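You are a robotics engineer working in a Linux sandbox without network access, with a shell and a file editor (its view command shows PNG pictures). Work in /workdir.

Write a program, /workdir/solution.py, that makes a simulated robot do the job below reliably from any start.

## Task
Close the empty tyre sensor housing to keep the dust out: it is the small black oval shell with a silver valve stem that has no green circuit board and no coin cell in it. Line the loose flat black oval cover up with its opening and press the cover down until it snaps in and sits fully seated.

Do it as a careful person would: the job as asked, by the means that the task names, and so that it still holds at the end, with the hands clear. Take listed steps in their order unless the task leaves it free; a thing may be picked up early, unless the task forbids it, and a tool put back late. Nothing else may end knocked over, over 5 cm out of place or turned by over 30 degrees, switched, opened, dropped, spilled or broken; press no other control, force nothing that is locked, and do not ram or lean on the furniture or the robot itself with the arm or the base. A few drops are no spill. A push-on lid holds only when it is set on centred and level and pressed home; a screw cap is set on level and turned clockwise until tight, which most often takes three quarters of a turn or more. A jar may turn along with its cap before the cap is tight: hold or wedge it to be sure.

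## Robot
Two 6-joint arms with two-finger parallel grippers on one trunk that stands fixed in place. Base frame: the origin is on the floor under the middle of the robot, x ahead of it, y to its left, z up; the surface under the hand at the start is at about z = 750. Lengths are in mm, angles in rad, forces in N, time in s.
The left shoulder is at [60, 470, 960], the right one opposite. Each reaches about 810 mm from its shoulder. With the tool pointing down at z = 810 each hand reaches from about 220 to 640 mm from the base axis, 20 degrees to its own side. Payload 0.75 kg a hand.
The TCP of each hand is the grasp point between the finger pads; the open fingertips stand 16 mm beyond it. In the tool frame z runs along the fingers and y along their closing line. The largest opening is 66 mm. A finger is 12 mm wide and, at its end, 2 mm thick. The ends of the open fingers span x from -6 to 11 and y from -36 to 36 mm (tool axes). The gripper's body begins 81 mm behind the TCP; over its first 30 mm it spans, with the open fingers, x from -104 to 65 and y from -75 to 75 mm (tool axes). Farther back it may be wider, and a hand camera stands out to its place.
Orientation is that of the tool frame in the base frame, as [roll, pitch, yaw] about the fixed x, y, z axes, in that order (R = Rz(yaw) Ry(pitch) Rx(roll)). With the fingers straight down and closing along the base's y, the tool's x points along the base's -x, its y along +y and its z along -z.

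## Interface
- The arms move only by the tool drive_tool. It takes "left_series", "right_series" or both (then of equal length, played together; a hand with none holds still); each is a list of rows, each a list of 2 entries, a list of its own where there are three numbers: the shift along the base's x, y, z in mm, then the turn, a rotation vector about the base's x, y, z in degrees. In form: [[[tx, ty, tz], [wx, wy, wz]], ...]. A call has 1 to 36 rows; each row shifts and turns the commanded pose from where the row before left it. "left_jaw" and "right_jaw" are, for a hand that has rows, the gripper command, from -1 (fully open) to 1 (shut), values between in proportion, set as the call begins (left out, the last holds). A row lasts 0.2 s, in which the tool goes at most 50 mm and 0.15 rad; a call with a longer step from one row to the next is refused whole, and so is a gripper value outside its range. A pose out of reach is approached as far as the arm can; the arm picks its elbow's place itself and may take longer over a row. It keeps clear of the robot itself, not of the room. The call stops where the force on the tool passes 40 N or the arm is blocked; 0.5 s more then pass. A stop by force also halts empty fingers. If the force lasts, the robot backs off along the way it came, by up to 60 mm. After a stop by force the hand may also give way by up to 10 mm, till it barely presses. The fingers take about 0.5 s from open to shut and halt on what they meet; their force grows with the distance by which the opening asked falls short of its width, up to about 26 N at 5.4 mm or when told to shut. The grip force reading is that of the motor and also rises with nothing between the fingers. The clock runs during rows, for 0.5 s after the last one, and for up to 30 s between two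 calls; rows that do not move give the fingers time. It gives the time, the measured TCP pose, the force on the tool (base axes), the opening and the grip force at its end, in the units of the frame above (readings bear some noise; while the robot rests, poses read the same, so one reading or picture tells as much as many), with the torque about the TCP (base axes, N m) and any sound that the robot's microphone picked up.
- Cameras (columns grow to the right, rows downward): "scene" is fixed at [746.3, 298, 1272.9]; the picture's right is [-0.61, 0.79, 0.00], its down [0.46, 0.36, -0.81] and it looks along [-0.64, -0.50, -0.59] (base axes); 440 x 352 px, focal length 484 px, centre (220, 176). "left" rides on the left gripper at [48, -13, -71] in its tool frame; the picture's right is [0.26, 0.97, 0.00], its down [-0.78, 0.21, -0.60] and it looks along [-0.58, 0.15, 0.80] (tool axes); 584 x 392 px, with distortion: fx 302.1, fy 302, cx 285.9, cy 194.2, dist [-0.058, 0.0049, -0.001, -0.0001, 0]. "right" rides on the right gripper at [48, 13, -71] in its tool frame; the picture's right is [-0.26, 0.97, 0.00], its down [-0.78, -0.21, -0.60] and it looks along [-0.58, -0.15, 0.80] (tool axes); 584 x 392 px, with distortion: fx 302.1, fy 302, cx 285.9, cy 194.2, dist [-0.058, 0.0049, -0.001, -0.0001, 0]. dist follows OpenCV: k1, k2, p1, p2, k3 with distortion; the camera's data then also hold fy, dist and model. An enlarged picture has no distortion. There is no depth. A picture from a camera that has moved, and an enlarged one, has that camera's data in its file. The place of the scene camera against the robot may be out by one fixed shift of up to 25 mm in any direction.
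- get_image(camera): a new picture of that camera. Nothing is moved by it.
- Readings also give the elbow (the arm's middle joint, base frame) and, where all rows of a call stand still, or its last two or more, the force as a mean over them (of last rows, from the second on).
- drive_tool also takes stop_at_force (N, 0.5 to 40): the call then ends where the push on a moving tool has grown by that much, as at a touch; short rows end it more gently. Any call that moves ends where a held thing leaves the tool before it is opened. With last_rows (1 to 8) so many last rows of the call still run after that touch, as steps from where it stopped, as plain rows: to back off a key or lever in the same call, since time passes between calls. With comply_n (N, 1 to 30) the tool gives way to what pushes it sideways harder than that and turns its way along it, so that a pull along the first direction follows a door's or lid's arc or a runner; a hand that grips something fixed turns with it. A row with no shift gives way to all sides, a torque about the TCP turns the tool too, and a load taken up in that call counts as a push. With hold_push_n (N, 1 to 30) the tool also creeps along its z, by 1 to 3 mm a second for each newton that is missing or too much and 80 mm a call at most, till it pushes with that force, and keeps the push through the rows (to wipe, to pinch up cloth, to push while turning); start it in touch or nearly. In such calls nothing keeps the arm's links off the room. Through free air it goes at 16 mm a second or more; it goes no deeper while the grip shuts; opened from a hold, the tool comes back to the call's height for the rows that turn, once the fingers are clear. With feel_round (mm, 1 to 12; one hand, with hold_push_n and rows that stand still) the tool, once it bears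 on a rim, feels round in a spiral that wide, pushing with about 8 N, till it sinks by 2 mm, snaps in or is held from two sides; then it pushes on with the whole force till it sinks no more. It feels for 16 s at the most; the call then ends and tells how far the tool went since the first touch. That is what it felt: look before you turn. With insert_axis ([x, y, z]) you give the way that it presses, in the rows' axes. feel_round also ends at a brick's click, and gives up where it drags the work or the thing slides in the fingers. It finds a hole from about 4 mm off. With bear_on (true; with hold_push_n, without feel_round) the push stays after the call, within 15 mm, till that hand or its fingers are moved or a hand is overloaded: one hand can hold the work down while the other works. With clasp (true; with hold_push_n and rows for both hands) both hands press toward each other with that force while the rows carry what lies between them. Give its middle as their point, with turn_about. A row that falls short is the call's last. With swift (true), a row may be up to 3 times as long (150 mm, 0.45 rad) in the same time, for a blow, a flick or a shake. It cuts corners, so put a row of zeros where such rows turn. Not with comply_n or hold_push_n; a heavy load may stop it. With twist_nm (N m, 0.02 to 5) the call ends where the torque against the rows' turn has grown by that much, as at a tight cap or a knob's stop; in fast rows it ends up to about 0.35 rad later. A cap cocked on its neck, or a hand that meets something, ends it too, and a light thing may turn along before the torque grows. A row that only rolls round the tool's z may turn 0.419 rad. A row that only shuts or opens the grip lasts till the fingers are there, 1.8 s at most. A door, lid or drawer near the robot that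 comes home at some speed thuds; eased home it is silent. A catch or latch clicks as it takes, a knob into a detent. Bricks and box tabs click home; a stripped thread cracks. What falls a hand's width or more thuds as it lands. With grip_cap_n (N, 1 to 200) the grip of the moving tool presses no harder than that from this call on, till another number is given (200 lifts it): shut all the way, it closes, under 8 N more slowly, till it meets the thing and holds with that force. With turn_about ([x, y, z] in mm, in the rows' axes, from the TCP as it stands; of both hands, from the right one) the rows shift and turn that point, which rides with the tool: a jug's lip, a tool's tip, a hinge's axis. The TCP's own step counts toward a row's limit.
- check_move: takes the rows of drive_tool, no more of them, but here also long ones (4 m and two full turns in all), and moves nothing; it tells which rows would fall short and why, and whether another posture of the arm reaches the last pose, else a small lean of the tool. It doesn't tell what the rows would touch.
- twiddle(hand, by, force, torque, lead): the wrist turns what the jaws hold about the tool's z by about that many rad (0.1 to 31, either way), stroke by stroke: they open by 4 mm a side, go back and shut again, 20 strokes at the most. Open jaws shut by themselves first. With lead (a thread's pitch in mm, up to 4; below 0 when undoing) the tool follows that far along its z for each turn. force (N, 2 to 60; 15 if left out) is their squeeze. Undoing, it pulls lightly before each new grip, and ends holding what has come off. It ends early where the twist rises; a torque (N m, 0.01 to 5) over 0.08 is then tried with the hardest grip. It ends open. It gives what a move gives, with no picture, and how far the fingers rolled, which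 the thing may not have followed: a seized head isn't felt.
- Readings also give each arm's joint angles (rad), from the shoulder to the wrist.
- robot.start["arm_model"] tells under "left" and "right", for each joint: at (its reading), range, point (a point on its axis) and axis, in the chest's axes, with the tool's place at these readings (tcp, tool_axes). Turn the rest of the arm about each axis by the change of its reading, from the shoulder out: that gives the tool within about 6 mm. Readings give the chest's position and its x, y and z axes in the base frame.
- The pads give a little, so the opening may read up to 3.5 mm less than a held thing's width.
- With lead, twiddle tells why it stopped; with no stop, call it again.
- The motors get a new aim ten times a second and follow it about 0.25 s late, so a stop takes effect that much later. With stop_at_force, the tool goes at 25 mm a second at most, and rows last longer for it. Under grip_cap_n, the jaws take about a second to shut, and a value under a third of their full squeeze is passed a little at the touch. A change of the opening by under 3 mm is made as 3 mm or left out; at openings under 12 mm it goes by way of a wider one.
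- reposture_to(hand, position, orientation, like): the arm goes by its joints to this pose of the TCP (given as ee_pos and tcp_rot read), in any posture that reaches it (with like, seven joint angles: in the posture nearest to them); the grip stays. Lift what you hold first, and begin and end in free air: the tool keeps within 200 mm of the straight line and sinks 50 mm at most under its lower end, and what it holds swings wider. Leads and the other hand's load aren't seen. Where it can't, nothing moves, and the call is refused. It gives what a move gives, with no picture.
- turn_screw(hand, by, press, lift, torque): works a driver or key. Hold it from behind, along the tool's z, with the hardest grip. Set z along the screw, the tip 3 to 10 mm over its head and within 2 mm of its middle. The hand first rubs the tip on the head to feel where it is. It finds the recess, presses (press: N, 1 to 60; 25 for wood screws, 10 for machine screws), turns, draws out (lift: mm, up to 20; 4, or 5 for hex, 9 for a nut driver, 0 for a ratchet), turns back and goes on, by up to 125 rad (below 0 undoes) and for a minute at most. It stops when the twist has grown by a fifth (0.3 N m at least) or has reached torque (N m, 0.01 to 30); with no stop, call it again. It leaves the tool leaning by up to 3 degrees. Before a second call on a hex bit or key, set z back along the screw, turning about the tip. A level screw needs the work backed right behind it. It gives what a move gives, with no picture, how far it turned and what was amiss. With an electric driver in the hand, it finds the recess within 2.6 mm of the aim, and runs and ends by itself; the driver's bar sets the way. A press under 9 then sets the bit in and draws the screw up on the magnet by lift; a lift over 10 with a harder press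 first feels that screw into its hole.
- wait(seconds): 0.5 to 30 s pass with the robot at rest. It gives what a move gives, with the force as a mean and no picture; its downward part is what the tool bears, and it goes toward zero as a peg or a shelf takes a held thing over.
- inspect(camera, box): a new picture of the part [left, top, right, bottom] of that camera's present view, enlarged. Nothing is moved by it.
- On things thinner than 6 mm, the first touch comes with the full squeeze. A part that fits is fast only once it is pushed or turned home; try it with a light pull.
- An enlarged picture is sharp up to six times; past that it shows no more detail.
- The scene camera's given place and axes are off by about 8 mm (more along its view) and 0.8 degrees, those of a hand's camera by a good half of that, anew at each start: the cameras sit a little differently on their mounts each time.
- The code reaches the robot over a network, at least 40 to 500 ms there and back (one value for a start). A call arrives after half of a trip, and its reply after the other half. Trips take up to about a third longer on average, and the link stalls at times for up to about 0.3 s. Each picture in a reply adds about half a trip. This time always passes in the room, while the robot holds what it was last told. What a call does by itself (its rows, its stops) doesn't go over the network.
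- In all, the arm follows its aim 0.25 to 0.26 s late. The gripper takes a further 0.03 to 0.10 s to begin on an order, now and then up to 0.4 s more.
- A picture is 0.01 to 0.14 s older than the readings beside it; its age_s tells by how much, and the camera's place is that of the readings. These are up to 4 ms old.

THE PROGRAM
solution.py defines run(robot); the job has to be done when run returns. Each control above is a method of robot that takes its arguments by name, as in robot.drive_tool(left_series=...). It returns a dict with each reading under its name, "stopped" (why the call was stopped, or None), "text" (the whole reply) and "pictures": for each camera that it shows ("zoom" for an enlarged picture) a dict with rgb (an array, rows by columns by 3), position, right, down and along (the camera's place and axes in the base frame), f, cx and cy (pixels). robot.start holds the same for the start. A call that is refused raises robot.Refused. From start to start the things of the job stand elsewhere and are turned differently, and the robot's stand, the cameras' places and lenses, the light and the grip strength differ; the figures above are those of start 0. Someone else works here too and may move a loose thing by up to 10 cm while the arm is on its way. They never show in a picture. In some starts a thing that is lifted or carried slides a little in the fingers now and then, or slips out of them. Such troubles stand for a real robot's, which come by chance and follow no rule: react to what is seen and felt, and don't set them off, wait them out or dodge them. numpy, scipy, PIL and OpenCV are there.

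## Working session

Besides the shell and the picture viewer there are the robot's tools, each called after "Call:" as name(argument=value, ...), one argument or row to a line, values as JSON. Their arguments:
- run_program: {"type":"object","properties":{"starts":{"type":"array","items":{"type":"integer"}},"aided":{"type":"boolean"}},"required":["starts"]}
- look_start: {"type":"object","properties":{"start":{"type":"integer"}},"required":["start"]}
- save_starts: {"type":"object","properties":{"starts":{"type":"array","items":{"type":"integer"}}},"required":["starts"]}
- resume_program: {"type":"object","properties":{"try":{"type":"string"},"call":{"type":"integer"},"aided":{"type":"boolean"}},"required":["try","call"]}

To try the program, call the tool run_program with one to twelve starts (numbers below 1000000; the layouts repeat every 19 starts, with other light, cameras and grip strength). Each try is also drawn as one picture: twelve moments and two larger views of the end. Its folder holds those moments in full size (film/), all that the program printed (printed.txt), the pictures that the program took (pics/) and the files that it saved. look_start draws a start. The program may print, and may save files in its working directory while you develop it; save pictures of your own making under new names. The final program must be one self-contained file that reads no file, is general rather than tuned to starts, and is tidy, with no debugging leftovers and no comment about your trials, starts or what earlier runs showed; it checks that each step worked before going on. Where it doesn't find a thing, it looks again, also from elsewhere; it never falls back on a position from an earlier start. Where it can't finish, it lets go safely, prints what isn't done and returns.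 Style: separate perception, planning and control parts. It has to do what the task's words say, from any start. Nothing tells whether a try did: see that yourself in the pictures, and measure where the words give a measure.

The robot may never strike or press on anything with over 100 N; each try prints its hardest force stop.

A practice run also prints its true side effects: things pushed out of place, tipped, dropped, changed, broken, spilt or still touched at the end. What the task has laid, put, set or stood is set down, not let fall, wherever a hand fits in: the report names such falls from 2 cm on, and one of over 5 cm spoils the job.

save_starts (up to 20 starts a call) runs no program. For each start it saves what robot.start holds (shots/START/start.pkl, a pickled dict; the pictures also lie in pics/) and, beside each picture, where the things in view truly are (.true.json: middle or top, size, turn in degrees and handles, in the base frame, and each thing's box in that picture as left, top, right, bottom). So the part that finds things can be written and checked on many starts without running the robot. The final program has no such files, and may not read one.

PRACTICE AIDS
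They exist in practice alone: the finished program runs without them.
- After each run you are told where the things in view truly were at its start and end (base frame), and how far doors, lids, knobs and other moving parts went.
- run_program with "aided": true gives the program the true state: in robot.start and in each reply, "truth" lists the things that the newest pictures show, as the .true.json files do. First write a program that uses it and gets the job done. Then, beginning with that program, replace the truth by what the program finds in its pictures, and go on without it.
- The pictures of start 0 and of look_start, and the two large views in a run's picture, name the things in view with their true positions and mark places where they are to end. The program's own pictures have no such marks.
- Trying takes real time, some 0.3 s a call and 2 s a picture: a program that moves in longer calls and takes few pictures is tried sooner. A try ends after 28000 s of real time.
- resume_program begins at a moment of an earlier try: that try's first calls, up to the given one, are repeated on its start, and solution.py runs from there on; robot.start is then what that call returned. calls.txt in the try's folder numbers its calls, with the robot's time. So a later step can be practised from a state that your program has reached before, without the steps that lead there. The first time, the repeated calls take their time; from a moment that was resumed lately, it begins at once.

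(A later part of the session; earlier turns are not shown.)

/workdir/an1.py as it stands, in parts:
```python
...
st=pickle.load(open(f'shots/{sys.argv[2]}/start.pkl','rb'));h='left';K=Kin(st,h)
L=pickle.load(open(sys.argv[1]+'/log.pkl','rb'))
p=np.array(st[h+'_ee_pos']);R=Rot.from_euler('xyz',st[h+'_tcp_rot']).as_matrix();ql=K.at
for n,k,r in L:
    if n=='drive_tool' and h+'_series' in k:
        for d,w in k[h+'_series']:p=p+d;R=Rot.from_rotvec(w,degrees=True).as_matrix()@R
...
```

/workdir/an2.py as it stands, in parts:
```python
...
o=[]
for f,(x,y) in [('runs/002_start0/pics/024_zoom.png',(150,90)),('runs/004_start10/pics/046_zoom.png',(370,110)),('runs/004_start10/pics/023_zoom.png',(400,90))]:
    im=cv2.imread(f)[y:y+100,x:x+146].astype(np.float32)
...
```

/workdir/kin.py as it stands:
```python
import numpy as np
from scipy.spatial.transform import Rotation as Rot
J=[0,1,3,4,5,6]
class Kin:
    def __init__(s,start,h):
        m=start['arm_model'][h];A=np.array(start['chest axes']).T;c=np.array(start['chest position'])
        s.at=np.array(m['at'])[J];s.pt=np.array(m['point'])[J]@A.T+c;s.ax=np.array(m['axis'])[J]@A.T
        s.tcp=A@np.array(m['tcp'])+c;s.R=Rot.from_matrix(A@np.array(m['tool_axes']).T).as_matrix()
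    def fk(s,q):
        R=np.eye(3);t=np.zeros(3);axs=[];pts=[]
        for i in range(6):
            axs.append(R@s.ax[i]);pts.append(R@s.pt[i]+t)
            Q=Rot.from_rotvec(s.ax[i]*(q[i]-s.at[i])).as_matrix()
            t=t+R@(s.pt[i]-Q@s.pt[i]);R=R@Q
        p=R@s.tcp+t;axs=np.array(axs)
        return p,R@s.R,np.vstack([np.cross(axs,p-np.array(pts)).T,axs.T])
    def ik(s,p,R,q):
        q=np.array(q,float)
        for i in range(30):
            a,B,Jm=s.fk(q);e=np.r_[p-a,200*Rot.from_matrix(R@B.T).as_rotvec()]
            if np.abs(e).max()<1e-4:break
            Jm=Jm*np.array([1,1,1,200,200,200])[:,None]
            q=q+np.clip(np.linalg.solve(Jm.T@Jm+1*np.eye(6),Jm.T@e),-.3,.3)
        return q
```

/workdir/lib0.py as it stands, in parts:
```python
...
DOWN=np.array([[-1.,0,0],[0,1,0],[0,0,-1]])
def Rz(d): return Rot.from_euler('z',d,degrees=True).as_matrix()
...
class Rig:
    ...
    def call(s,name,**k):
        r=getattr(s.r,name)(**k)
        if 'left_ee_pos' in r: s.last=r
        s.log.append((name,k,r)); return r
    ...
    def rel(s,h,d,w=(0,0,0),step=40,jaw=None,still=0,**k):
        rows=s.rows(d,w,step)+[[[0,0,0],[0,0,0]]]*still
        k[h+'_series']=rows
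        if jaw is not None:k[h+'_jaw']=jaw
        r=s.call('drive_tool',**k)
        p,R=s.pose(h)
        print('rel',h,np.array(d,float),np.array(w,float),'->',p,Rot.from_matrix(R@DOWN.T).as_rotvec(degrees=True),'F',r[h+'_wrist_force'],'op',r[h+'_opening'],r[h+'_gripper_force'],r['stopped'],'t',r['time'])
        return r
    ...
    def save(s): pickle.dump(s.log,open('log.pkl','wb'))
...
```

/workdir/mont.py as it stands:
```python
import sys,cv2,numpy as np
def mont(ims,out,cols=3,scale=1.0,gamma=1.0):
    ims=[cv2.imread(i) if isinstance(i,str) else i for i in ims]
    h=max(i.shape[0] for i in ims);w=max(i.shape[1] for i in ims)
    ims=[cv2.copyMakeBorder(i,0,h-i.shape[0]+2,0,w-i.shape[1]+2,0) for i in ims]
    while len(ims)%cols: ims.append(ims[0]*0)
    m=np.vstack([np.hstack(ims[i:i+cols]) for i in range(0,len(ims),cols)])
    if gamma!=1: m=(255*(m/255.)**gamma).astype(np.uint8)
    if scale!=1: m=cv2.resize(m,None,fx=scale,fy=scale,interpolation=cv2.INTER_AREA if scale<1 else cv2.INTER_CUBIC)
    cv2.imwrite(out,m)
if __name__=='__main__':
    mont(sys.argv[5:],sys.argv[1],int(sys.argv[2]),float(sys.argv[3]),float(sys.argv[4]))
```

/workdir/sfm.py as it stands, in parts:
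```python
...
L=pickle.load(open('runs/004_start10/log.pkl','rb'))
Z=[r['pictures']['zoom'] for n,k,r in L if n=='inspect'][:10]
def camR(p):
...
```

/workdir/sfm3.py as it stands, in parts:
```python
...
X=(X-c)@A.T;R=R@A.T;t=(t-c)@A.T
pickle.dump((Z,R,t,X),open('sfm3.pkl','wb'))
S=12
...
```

View /workdir/v/a.png

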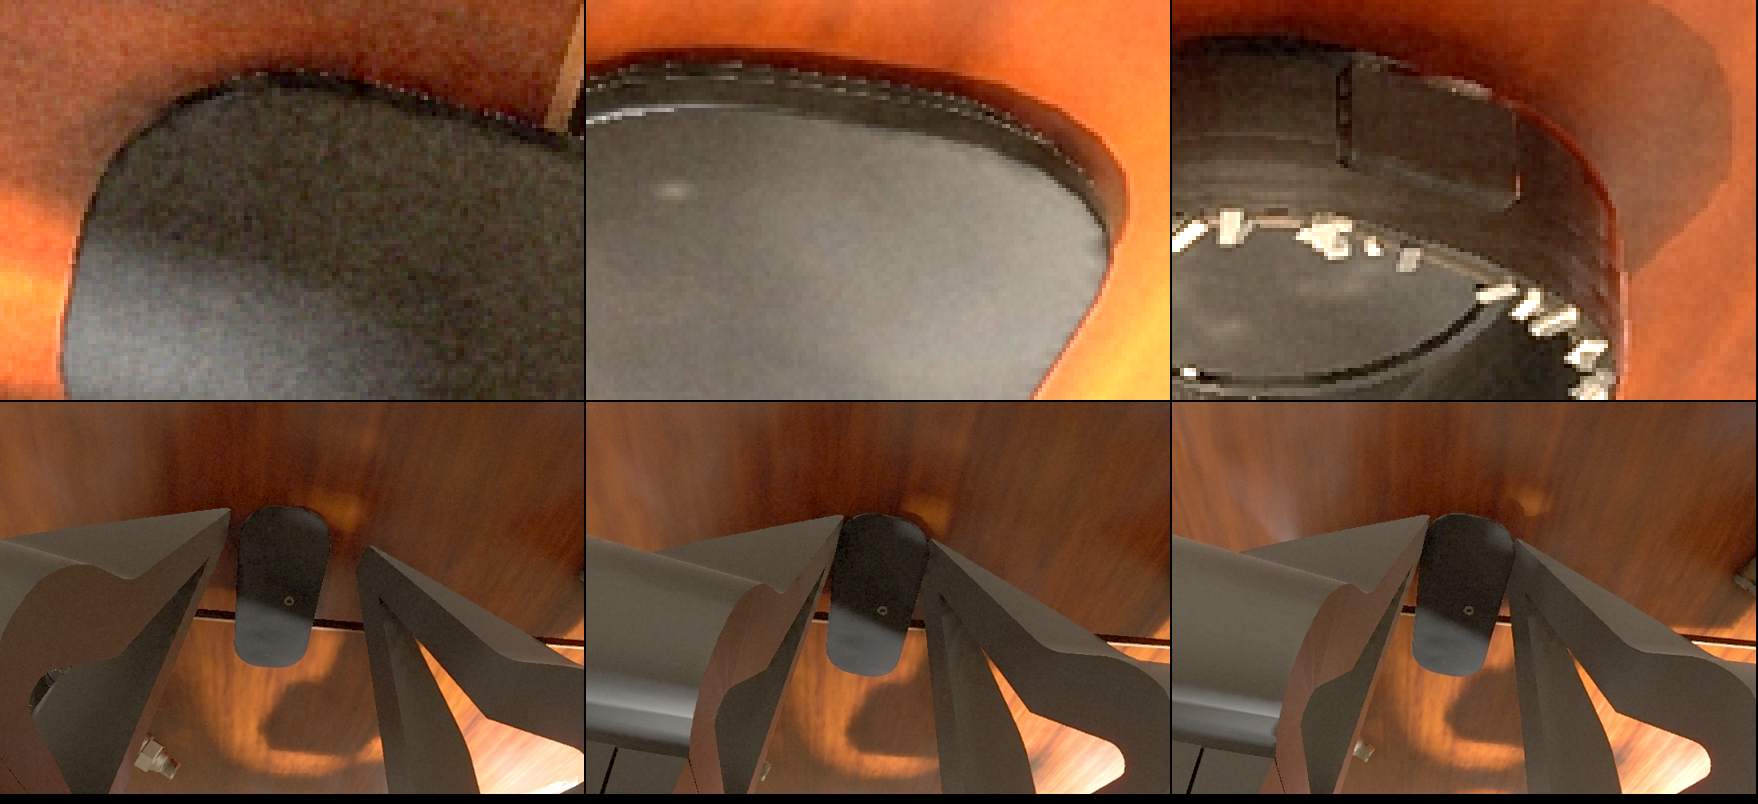

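```bash
cd /workdir; cat > vis0.py <<'EOF'
import numpy as np,cv2
from scipy.spatial.transform import Rotation as Rot
def camR(p):
    u,s,v=np.linalg.svd(np.array([p['right'],p['down'],p['along']]));return u@v
def proj(p,d):
    return d[:,:2]/d[:,2:]*p['f']+[p['cx']-.5,p['cy']-.5]
def section(L,W,r,z,ry=None,n=12):
    a=np.linspace(0,np.pi/2,n);ry=ry or r
    q=np.c_[L/2-r+r*np.cos(a),W/2-ry+ry*np.sin(a)]
    q=np.vstack([q,q[::-1]*[-1,1],-q,q[::-1]*[1,-1]]);return np.c_[q,np.full(len(q),z)]
def sil(p,V,R,t,sp=5):
    uv=proj(p,V@R.T+t);h=cv2.convexHull(uv.astype(np.float32),returnPoints=False)[:,0];h=np.r_[h,h[0]]
    e=np.diff(uv[h],axis=0);l=np.linalg.norm(e,axis=1);c=np.r_[0,np.cumsum(l)]
    s=np.arange(sp/2,c[-1],sp);k=np.searchsorted(c,s)-1;f=((s-c[k])/l[k])[:,None]
    n=np.c_[e[k,1],-e[k,0]]/l[k,None]
    return h[k],h[k+1],f,n
def feat(rgb):
    f=rgb.astype(np.float32);r,g=f[...,0],f[...,1]
    return np.maximum(np.clip((r-g)/(r+g+15),0,.35)/.35,np.clip((r-170)/80,0,1))+.2*np.log(r+10)
def edges(F,uv,n,rng):
    s=np.arange(-rng-4,rng+4.1,.5);tg=np.c_[-n[:,1],n[:,0]]
    P=(uv[:,None,None]+s[None,:,None,None]*n[:,None,None]+np.arange(-2,3)[None,None,:,None]*tg[:,None,None]).astype(np.float32)
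    P=P.reshape(len(uv),-1,2)
    pr=cv2.remap(F,P[...,0],P[...,1],cv2.INTER_LINEAR,borderMode=cv2.BORDER_CONSTANT,borderValue=np.nan).reshape(len(uv),len(s),5).mean(2)
    k=np.arange(-7,8)*.5;k=k*np.exp(-k*k/2/1.3**2);k/=k[k>0].sum()
    g=np.nan_to_num(np.lib.stride_tricks.sliding_window_view(pr,15,axis=1)@k);s=s[7:-7]
    i=np.argmax((g*np.exp(-.5*(s/rng)**2))[:,1:-1],1)+1;j=np.arange(len(i))
    a,b,c=g[j,i-1],g[j,i],g[j,i+1];ok=(b>=a)&(b>=c)&(b>.15)
    return s[i]+.25*np.clip((a-c)/np.minimum(a-2*b+c,-1e-6),-1,1),b*ok
def draw(p,uv,col=(0,255,0),im=None):
    if im is None: im=np.ascontiguousarray((255*(p['rgb'][:,:,::-1]/255.)**.6).astype(np.uint8))
    for u in uv: cv2.circle(im,(int(u[0]*16),int(u[1]*16)),12,col,-1,cv2.LINE_AA,4)
    return im
EOF
cat > calcover.py <<'EOF'
import pickle
from vis0 import *
from mont import mont
from scipy.optimize import least_squares
np.set_printoptions(precision=2,suppress=True,linewidth=170)
def zs(d): return [r['pictures']['zoom'] for n,k,r in pickle.load(open(d+'/log.pkl','rb')) if n=='inspect']
Z=zs('runs/002_start0')[4:]+zs('runs/004_start10')[10:]+zs('runs/003_start10')[:1]
C=[[450,100,753]]*3+[[400,100,753]]*6
def model(s): return np.vstack([section(65,s[0],s[1],0,s[5]),section(65,s[0],s[1],-s[2],s[5]),section(65-2*s[3],s[0]-2*s[3],s[1]-s[3],-s[4],s[5]-s[3])])
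s0=np.array([28,11,1.5,1.2,3,11.]);F=[feat(p['rgb']) for p in Z];N=len(Z)
R0=[camR(p)@Rot.from_euler('z',-90,degrees=True).as_matrix() for p in Z];t0=[]
for p,c,f in zip(Z,C,F):
    t=camR(p)@(c-p['position'])
    m=cv2.morphologyEx((cv2.GaussianBlur(f,(0,0),2)<1.15).astype(np.uint8),cv2.MORPH_OPEN,cv2.getStructuringElement(cv2.MORPH_ELLIPSE,(41,41)))
    n,l,st,ce=cv2.connectedComponentsWithStats(m);k=1+np.argmin(np.linalg.norm(ce[1:]-[292,196],axis=1))
    t0.append(np.r_[(ce[k]-[p['cx'],p['cy']])/p['f'],1]*t[2])
x=np.r_[np.zeros(6*N),s0]
def pose(x,i): return R0[i]@Rot.from_rotvec(x[6*i:6*i+3],degrees=True).as_matrix(),t0[i]+x[6*i+3:6*i+6]
for it,rng in enumerate([25,25,15,10,6,4,3,3,3]):
    ob=[];V=model(x[-6:])
    for i,p in enumerate(Z):
        R,t=pose(x,i);a,b,f,n=sil(p,V,R,t);uv=proj(p,(V[a]*(1-f)+V[b]*f)@R.T+t);d,w=edges(F[i],uv,n,rng);k=w>0
        ob.append((a[k],b[k],f[k],n[k],(uv+d[:,None]*n)[k]))
    def res(x):
        V=model(x[-6:]);o=[]
        for i,(a,b,f,n,e) in enumerate(ob):
            R,t=pose(x,i);o.append(((proj(Z[i],(V[a]*(1-f)+V[b]*f)@R.T+t)-e)*n).sum(1))
        return np.r_[np.concatenate(o),x[:-6]*.02,(x[-6:]-s0)*(50 if it<4 else .3)]
    x=least_squares(res,x,loss='cauchy',f_scale=rng/6,max_nfev=8).x
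print(x[-6:],np.median(np.abs(res(x))));out=[]
for i,p in enumerate(Z):
    R,t=pose(x,i);Rb=camR(p).T@R;print(camR(p).T@t+p['position'],Rot.from_matrix(Rb).as_euler('zyx',degrees=True))
    a,b,f,n,e=ob[i];V=model(x[-6:]);uv=proj(p,(V[a]*(1-f)+V[b]*f)@R.T+t)
    out.append(draw(p,uv+(e-uv)*10))
mont(out,'v/a.png',3,.8)
EOF
python3 calcover.py
```

```text
[27.8  11.18  0.89  0.76  1.98 10.99] 0.1579447913209615
[443.   105.9  760.07] [-90.98   1.51   1.92]
[446.6  105.04 765.45] [-91.31   0.17   2.16]
[443.54 111.44 753.36] [-91.07   1.17   1.88]
[398.8  102.3  757.55] [-82.72   0.93  -3.2 ]
[418.34 109.84 758.52] [-81.78   1.14  -2.15]
[405.82  96.81 759.44] [-82.9    0.91  -3.03]
[398.3   98.95 755.58] [-83.94  -0.4   -1.97]
[403.59 102.76 758.66] [-82.57   0.59  -2.85]
[400.09  99.15 758.03] [-82.9    0.94  -2.61]
```

View /workdir/v/a.png

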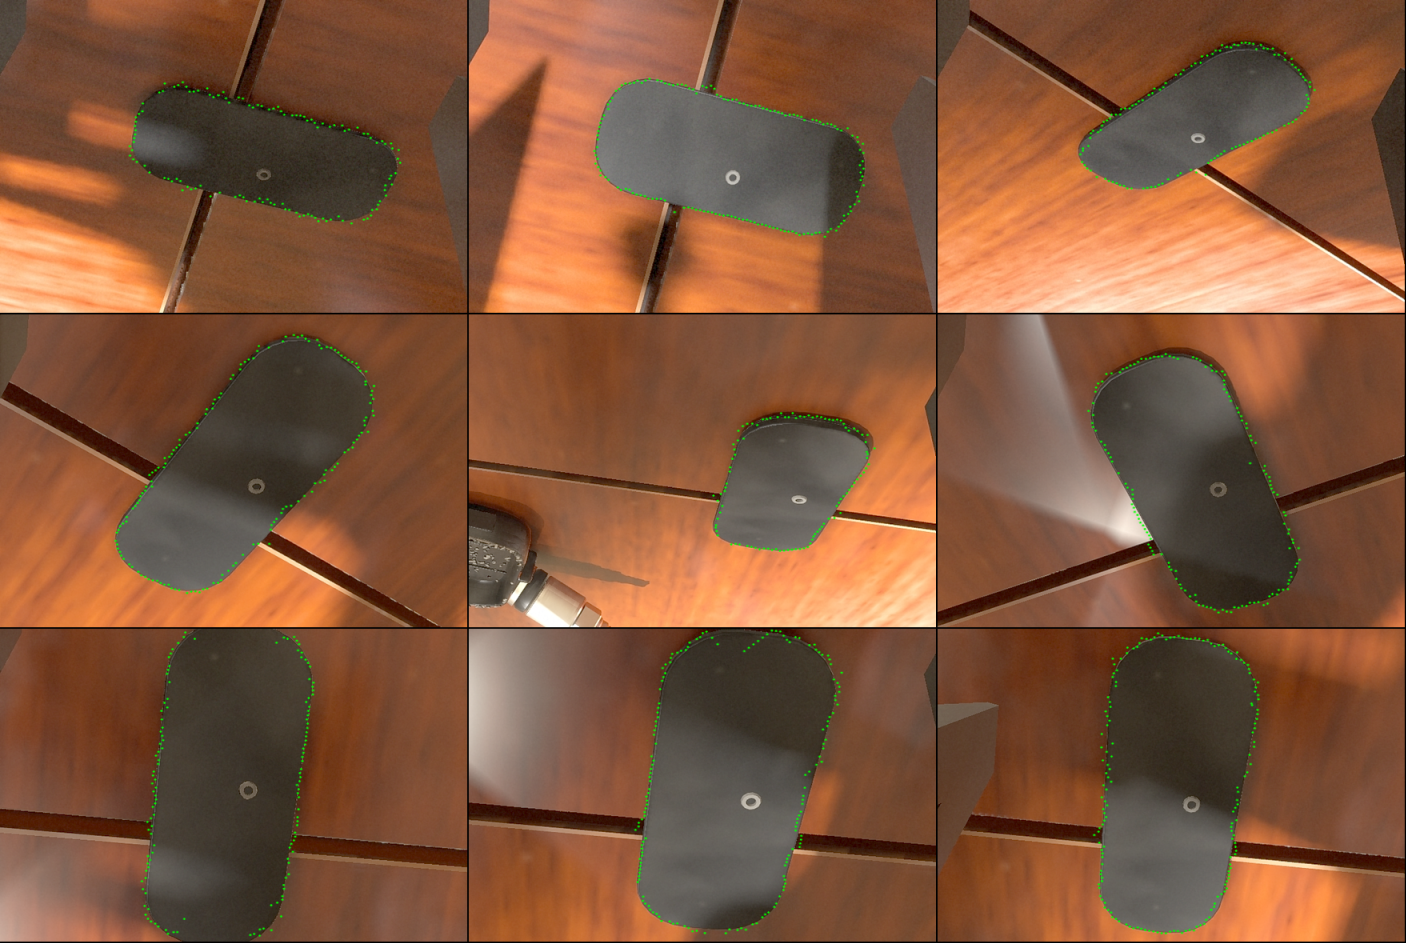

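```bash
cd /workdir; cat > calh.py <<'EOF'
import pickle
from vis0 import *
from mont import mont
from scipy.optimize import least_squares
np.set_printoptions(precision=2,suppress=True,linewidth=170)
Z,Rs,ts,X=pickle.load(open('sfm3.pkl','rb'));F=[feat(p['rgb']) for p in Z]
zs=[8.1,7.3,5,2.5,0,-1.5,-2.5]
s0=np.array([69,30.2,12,0,-.4,1.2, .3,0.2,.5,1,1.5,2.5, 8.1,-2.5,12])
def model(s):
    ins=[s[6],0,*s[7:12]];z=list(zs);z[0]=s[12];z[-1]=s[13]
    V=np.vstack([section(s[0]-2*i,s[1]-2*i,s[2]-i,h,s[14]-i) for i,h in zip(ins,z)])
    return V@Rot.from_euler('z',s[5],degrees=True).as_matrix().T+[s[3],s[4],0]
s=s0.copy()
for it,rng in enumerate([10,8,6,4,3,3,3,3]):
    ob=[];V=model(s)
    for i,p in enumerate(Z):
        R=Rs[i];t=-R@ts[i];a,b,f,n=sil(p,V,R,t);P=V[a]*(1-f)+V[b]*f;uv=proj(p,P@R.T+t);d,w=edges(F[i],uv,n,rng)
        k=(w>0)&~((P[:,1]>0)&(np.abs(P[:,0]-2)<14))&~((P[:,0]<0)&(np.abs(P[:,1])<7)&(P[:,2]<7))
        ob.append((a[k],b[k],f[k],n[k],(uv+d[:,None]*n)[k]))
    def res(s):
        V=model(s);o=[]
        for i,(a,b,f,n,e) in enumerate(ob):
            R=Rs[i];t=-R@ts[i];o.append(((proj(Z[i],(V[a]*(1-f)+V[b]*f)@R.T+t)-e)*n).sum(1))
        return np.r_[np.concatenate(o),(s-s0)*.3]
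    s=least_squares(res,s,loss='cauchy',f_scale=rng/6,max_nfev=12).x
print(s,np.median(np.abs(res(s))));out=[];V=model(s)
for i,p in enumerate(Z):
    a,b,f,n,e=ob[i];R=Rs[i];t=-R@ts[i];uv=proj(p,(V[a]*(1-f)+V[b]*f)@R.T+t)
    im=draw(p,uv+(e-uv)*5)
    ax=np.array([0,np.cos(np.radians(20)),np.sin(np.radians(20))])
    im=draw(p,proj(p,(np.array([2,16,6.5])+np.arange(0,42,5)[:,None]*ax)@R.T+t),(0,0,255),im)
    out.append(im)
mont(out[:9],'v/a.png',3,.9)
print(X[(X[:,1]>17)])
pickle.dump(s,open('hs.pkl','wb'))
EOF
python3 calh.py
```

```text
[68.69 30.16 12.17  0.04 -0.33  1.34 -0.3   0.2   0.5   1.03  1.71  3.81  8.03 -4.4  12.  ] 0.3698035367311868
[[-2.8  36.88 17.84]]
```

View /workdir/v/a.png

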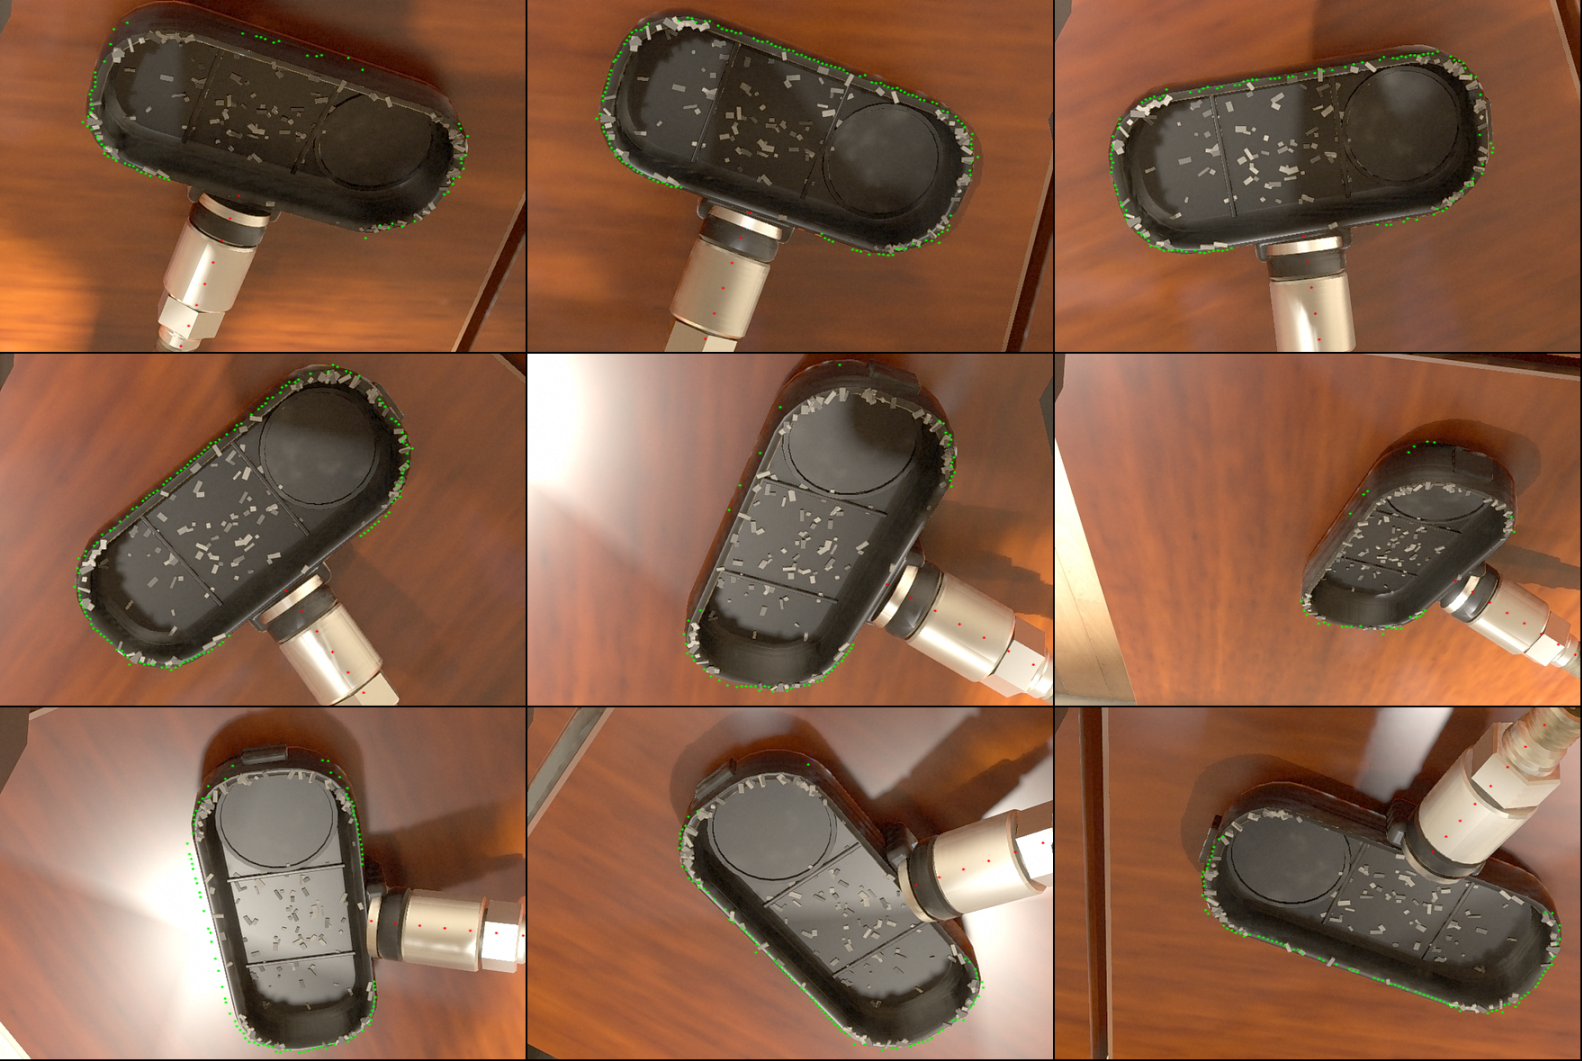

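```bash
cd /workdir; cat > an3.py <<'EOF'
import pickle,sys,numpy as np
from kin import *
np.set_printoptions(precision=3,suppress=True,linewidth=170)
st=pickle.load(open(f'shots/10/start.pkl','rb'));h='left';K=Kin(st,h)
D=[];T=[]
for run,lim in(('runs/003_start10',999),('runs/005_start10',27)):
  L=pickle.load(open(run+'/log.pkl','rb'))
  p=np.array(st[h+'_ee_pos']);R=Rot.from_euler('xyz',st[h+'_tcp_rot']).as_matrix()
  for n,k,r in L[:lim]:
    if n=='drive_tool' and h+'_series' in k:
        for d,w in k[h+'_series']:p=p+d;R=Rot.from_rotvec(w,degrees=True).as_matrix()@R
        qr=np.array(r[h+'_joint angles'])[J]
        qm=K.ik(np.array(r[h+'_ee_pos']),Rot.from_euler('xyz',r[h+'_tcp_rot']).as_matrix(),qr)
        qc=K.ik(p,R,qm);Jm=K.fk(qm)[2]
        D.append((qc-qm)*1e3);T.append(Jm[:3].T@r[h+'_wrist_force']/1e3+Jm[3:].T@r[h+'_ft_torque'])
D=np.array(D);T=np.array(T)
for i in range(6):
    a=np.polyfit(D[:,i],T[:,i],1);print(i,a,-a[1]/a[0],'res',np.std(T[:,i]-np.polyval(a,D[:,i])),'std',T[:,i].std(),T[:,i].min(),T[:,i].max())
import cv2
im=np.full((600,1500,3),255,np.uint8)
for i in range(6):
    for k,(d,t) in enumerate(zip(D[:,i],T[:,i])):
        cv2.circle(im,(int(i%3*500+250+d*6),int(i//3*300+150-t/np.abs(T[:,i]).max()*140)),2,(0,0,255) if k<63 else (255,0,0),-1)
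cv2.imwrite('v/a.png',im)
EOF
python3 an3.py
cat > an4.py <<'EOF'
import pickle
from vis0 import *
from kin import *
from scipy.optimize import least_squares
np.set_printoptions(precision=2,suppress=True,linewidth=170)
L=pickle.load(open('runs/003_start10/log.pkl','rb'))
V=np.vstack([section(65,27.8,11.1,0),section(65,27.8,11.1,-.9),section(63.5,26.3,10.35,-2)])
Rb=Rot.from_euler('zyx',[-82.9,.94,-2.61],degrees=True).as_matrix();pb=np.array([400.1,99.15,758])
for j,(n,k,r) in enumerate(L):
    if n=='drive_tool':last=r
    if n!='inspect' or j<6:continue
    p=r['pictures']['zoom'];F=feat(p['rgb']);C=camR(p)
    for rng in(8,5,3,3):
        R=C@Rb;t=C@(pb-p['position']);a,b,f,nn=sil(p,V,R,t);P=V[a]*(1-f)+V[b]*f;uv=proj(p,P@R.T+t);d,w=edges(F,uv,nn,rng);e=uv+d[:,None]*nn
        def res(x):
            Rn=Rot.from_rotvec(x[:3],degrees=True).as_matrix()@Rb
            return np.r_[((proj(p,(P@Rn.T+pb+x[3:]-p['position'])@C.T)-e)*nn).sum(1)[w>0],x[:3]*.3]
        x=least_squares(res,np.zeros(6),loss='cauchy',f_scale=rng/6).x;Rb=Rot.from_rotvec(x[:3],degrees=True).as_matrix()@Rb;pb=pb+x[3:]
    if j%6==1:print(last['left_ee_pos'],pb,Rot.from_matrix(Rb).as_euler('zyx',degrees=True))
EOF
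python3 an4.py
```

```text
0 [-0.096  0.697] 7.224132890077796 res 0.2982306117598691 std 0.3848910966132621 -0.9854132000323861 0.7663689999890527
1 [-0.038  0.009] 0.24106735632159446 res 1.6991830081918122 std 1.771868518501029 -3.1505980166174408 4.394468887633602
2 [-0.461 -3.721] -8.074770264638186 res 2.0407630294355936 std 3.4933153922942863 -6.431864215421525 6.832150553723311
3 [-0.008 -0.143] -18.951739073069167 res 0.14380399056602872 std 0.14444524638814465 -0.3304997751251782 0.2963078420561136
4 [0.093 0.848] -9.086201643356986 res 1.9857671669654702 std 2.031343709546602 -4.069613399493307 4.076881626649232
5 [-0.004  0.071] 17.55404452307573 res 0.03034627737050574 std 0.032511260769344345 -0.09492642438716875 0.08087432295459306
[401.5, 111.3, 802.3] [400.2   99.59 757.81] [-82.89   0.91  -2.41]
[402.1, 111.0, 800.2] [400.15  99.31 757.78] [-82.93   0.02  -2.63]
[402.9, 110.3, 800.0] [400.08  99.3  757.88] [-82.93   0.91  -2.37]
[402.3, 111.1, 798.5] [400.39  99.37 757.71] [-82.93  -0.36  -2.34]
[400.5, 111.9, 796.2] [400.42  99.79 757.82] [-82.87   0.54  -2.46]
[397.9, 111.4, 794.7] [400.53 100.25 757.6 ] [-82.86  -0.05  -2.21]
[398.0, 111.6, 794.8] [400.5  100.31 757.61] [-82.85   0.16  -2.28]
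[397.9, 114.7, 793.1] [400.84 100.19 757.71] [-82.89  -0.    -2.17]
[398.7, 117.1, 792.1] [401.18 100.42 757.94] [-82.9    0.32  -2.1 ]
[398.8, 116.8, 792.5] [401.14 100.34 757.87] [-82.85   0.58  -2.42]
[398.7, 113.1, 795.1] [400.48  99.94 757.89] [-82.89   0.14  -2.57]
[399.7, 110.2, 797.2] [400.1   99.89 757.48] [-82.93  -0.09  -2.62]
[399.6, 110.6, 796.7] [400.41  99.85 757.61] [-82.92   0.43  -2.29]
[398.8, 111.7, 796.3] [400.39 100.27 757.73] [-82.89  -0.22  -2.25]
[398.1, 112.6, 796.6] [400.33 100.02 757.48] [-82.91  -0.27  -2.12]
[398.8, 112.4, 796.9] [400.47  99.78 757.82] [-82.93  -0.46  -2.5 ]
[399.3, 111.8, 796.1] [400.41 100.03 757.55] [-82.88   0.15  -2.5 ]
[399.5, 111.5, 795.9] [400.32  99.89 757.84] [-82.9   -0.19  -2.4 ]
```

View /workdir/v/a.png

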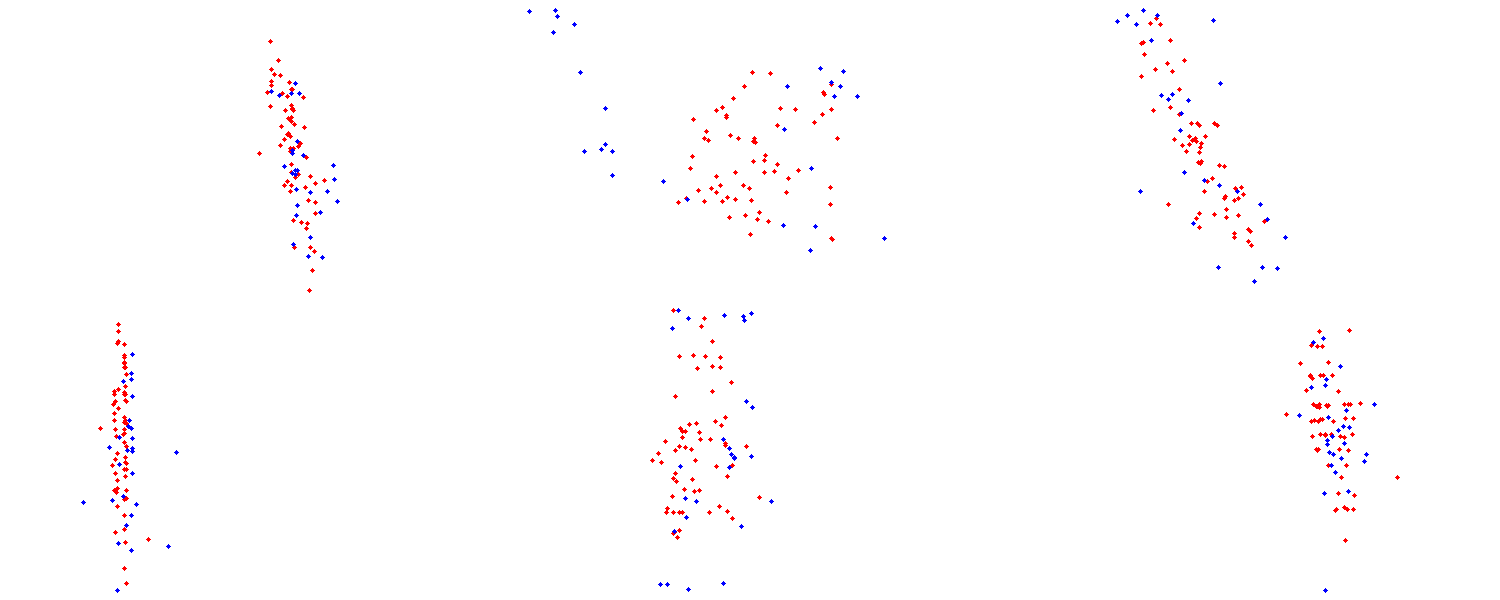

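```bash
cd /workdir; cat > an3.py <<'EOF'
import pickle,sys,numpy as np
from kin import *
np.set_printoptions(precision=3,suppress=True,linewidth=170)
st=pickle.load(open(f'shots/10/start.pkl','rb'));h='left';K=Kin(st,h)
D=[];T=[]
for run,lim in(('runs/003_start10',999),('runs/005_start10',27)):
  L=pickle.load(open(run+'/log.pkl','rb'))
  p=np.array(st[h+'_ee_pos']);R=Rot.from_euler('xyz',st[h+'_tcp_rot']).as_matrix()
  for n,k,r in L[:lim]:
    if n=='drive_tool' and h+'_series' in k:
        for d,w in k[h+'_series']:p=p+d;R=Rot.from_rotvec(w,degrees=True).as_matrix()@R
        qr=np.array(r[h+'_joint angles'])[J]
        qm=K.ik(np.array(r[h+'_ee_pos']),Rot.from_euler('xyz',r[h+'_tcp_rot']).as_matrix(),qr)
        qc=K.ik(p,R,qm);Jm=K.fk(qm)[2];F=np.array(r[h+'_wrist_force'])
        D.append((qc-qm)*1e3);T.append(np.r_[F@[.736,-.677,0],F@[.677,.736,0],F[2],r[h+'_ft_torque']])
D=np.array(D);T=np.array(T);A=np.c_[D,np.ones(len(D))]
for i in range(6):
    a=np.linalg.lstsq(A,T[:,i],rcond=None)[0];print(i,a,'res',np.std(T[:,i]-A@a),'std',T[:,i].std())
EOF
python3 an3.py
cat > an5.py <<'EOF'
import pickle,cv2,numpy as np
from mont import mont
o=[]
for s in [0,3,4,5,7,9,12,15]:
    d=pickle.load(open(f'shots/{s}/start.pkl','rb'))
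    print(s,d['pictures']['left']['f'],d['pictures']['left']['cx'],d['pictures']['left']['cy'],d['pictures']['left']['dist'][:2],d['pictures']['right']['f'],d['pictures']['right']['cx'],d['pictures']['right']['cy'])
    for h in ['left','right']:
        p=d['pictures'][h];R=__import__('scipy.spatial.transform').spatial.transform.Rotation.from_euler('xyz',d[h+'_tcp_rot']).as_matrix()
        print('    ',np.round(R.T@(p['position']-d[h+'_ee_pos']),1),np.round(R.T@p['along'],3))
    if s in(0,4,7,9):
      for h in ['left','right']:
        im=d['pictures'][h]['rgb'][60:240,130:450,::-1];o.append(cv2.resize(im,None,fx=2,fy=2,interpolation=cv2.INTER_CUBIC))
mont(o,'v/a.png',2,1,.55)
EOF
python3 an5.py
```

```text
0 [-0.656 -0.229  1.356  0.256  0.355  0.948 10.924] res 5.295072222131376 std 10.992320382079381
1 [ 0.176  0.014 -0.069 -0.    -0.005  0.006 -1.96 ] res 0.8074772211664479 std 1.0896475996088517
2 [-0.276  0.228  0.266  0.059 -0.011  0.295  1.735] res 1.3211499839058545 std 3.1821648039512618
3 [-0.002  0.005  0.019  0.03  -0.014  0.019  0.441] res 0.14553617776603336 std 0.21734310362042322
4 [-0.012  0.003  0.016  0.029 -0.016  0.027  0.377] res 0.14027303929250406 std 0.20909271970132953
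5 [-0.003  0.     0.    -0.005 -0.001 -0.004 -0.016] res 0.027019957508950088 std 0.03230334615546053
0 302.1 285.9 194.2 [-0.058   0.0049] 302.1 285.9 194.2
     [ 48.4 -12.2 -71.3] [-0.578  0.153  0.801]
     [ 48.8  12.7 -71.8] [-0.578 -0.152  0.801]
3 302.1 285.9 194.2 [-0.058   0.0049] 302.1 285.9 194.2
     [ 48.  -13.3 -71.5] [-0.575  0.153  0.804]
     [ 48.   12.  -71.8] [-0.576 -0.151  0.803]
4 302.1 285.9 194.2 [-0.058   0.0049] 302.1 285.9 194.2
     [ 48.6 -12.6 -71.8] [-0.577  0.153  0.802]
     [ 48.7  12.6 -72. ] [-0.576 -0.152  0.803]
5 302.1 285.9 194.2 [-0.058   0.0049] 302.1 285.9 194.2
     [ 48.3 -13.3 -71.5] [-0.577  0.153  0.802]
     [ 48.   12.6 -71.9] [-0.578 -0.153  0.802]
7 302.1 285.9 194.2 [-0.058   0.0049] 302.1 285.9 194.2
     [ 47.6 -12.7 -71.3] [-0.575  0.152  0.804]
     [ 47.9  12.9 -71.7] [-0.575 -0.154  0.804]
9 302.1 285.9 194.2 [-0.058   0.0049] 302.1 285.9 194.2
     [ 47.7 -12.2 -71.7] [-0.577  0.153  0.802]
     [ 48.1  13.4 -72. ] [-0.577 -0.153  0.802]
12 302.1 285.9 194.2 [-0.058   0.0049] 302.1 285.9 194.2
     [ 47.6 -12.3 -71.4] [-0.577  0.152  0.803]
     [ 47.9  13.1 -72.2] [-0.575 -0.153  0.803]
15 302.1 285.9 194.2 [-0.058   0.0049] 302.1 285.9 194.2
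     [ 48.2 -13.3 -71.4] [-0.577  0.154  0.802]
     [ 47.9  12.5 -71.4] [-0.576 -0.153  0.803]
```

View /workdir/v/a.png

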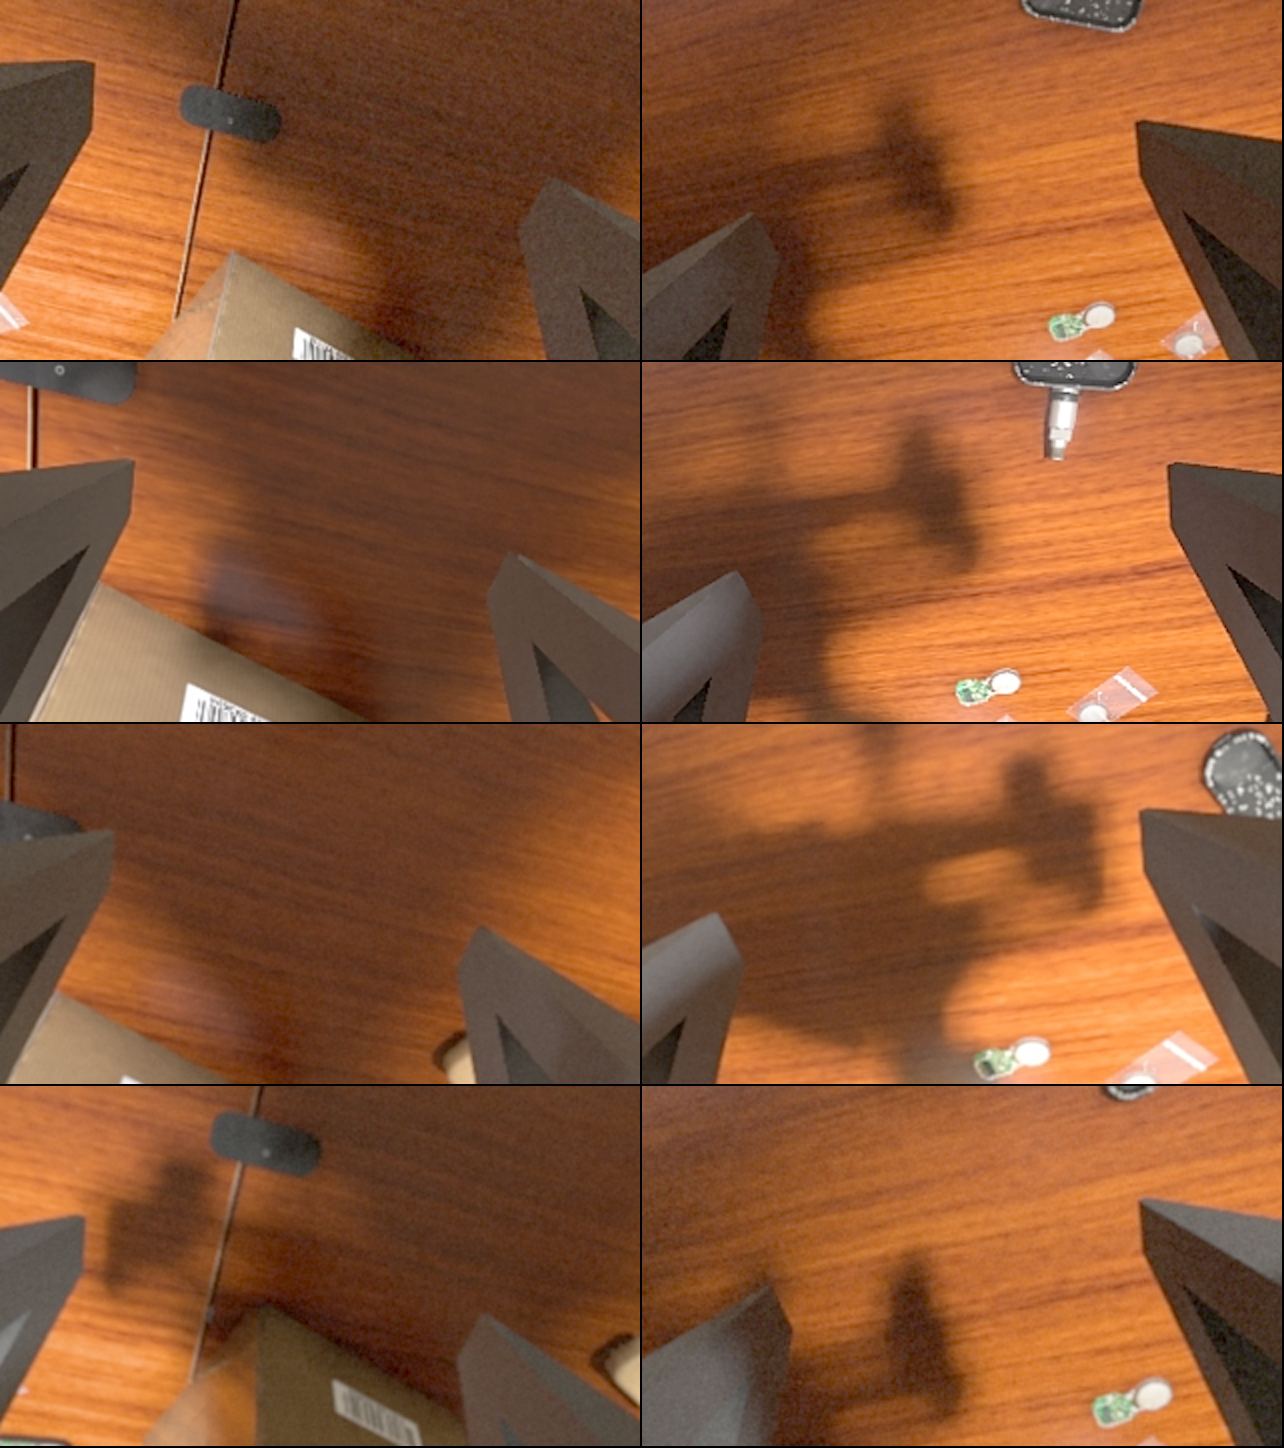

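```bash
cd /workdir; cat lib0.py kin.py > solution.py; cat >> solution.py <<'EOF'
def run(robot):
    g=Rig(robot);rng=np.random.default_rng(1);out={}
    for h,tgt in(('left',[400,115,800]),('right',[480,-110,800])):
        K=Kin(robot.start,h)
        def qm():
            p,R=g.pose(h);return K.ik(p,R,np.array(g.last[h+'_joint angles'])[J])
        cmd=list(g.pose(h))
        def row(p,R):
            r=[list(p-cmd[0]),list(Rot.from_matrix(R@cmd[1].T).as_rotvec(degrees=True))];cmd[:]=[p,R];return r
        R=Rz(-90 if h=='left' else 60)@DOWN
        d,w=row(np.array(tgt,float),R);g.rel(h,d,w,still=3)
        for j in [-1,-.6,-.2,.2,-1]:
            g.rel(h,[0,0,0],jaw=j,still=3);g.call('get_image',camera=h);g.call('inspect',camera=h,box=[140,60,440,260])
        q0=K.ik(*cmd,qm());D=np.array([4,24,12,4,7,4])*1e-3;Z=[[0,0,0],[0,0,0]]
        data=[]
        for k in range(3):
            rows=[]
            for i in range(16):
                a=1.8*(1-i/16)*(-1)**(i+k);rows+=[row(*K.fk(q0+a*D)[:2]),Z]
            rows+=[row(*K.fk(q0)[:2])]
            g.call('drive_tool',**{h+'_series':rows});print('dither',(q0-qm())*1e3)
        c=q0-qm()
        for k in range(70):
            q=qm();u=rng.uniform(-1.5,1.5,6)*D-.3*(q+c-q0)
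            g.call('drive_tool',**{h+'_series':[row(*K.fk(q+c+u)[:2]),Z,row(*K.fk(q+c)[:2])]})
            data.append(np.r_[u,qm()-q])
        out[h]=np.array(data)
        d,w=row(np.array([300,250 if h=='left' else -250,900.]),DOWN);g.rel(h,d,w,still=3)
    pickle.dump(out,open('id.pkl','wb'));g.save()
EOF
cat > an6.py <<'EOF'
import pickle,sys,cv2,numpy as np
o=pickle.load(open(sys.argv[1],'rb'));im=np.full((700,1500,3),255,np.uint8)
for h,col in(('left',(0,0,255)),('right',(255,0,0))):
  D=o[h]*1e3
  for i in range(6):
    s=220/np.abs(o['left'][:,i]*1e3).max();c=(i%3*500+250,i//3*350+175)
    cv2.line(im,(c[0]-230,c[1]),(c[0]+230,c[1]),(0,0,0));cv2.line(im,(c[0],c[1]-150),(c[0],c[1]+150),(0,0,0));cv2.putText(im,'j%d xmax %.0f'%(i,220/s),(c[0]-200,c[1]-140),0,.6,(0,0,0))
    for u,v in zip(D[:,i],D[:,6+i]):cv2.circle(im,(int(c[0]+u*s),int(c[1]-v*s)),2,col,-1)
cv2.imwrite('v/a.png',im)
EOF
```

```text
(no output)
```

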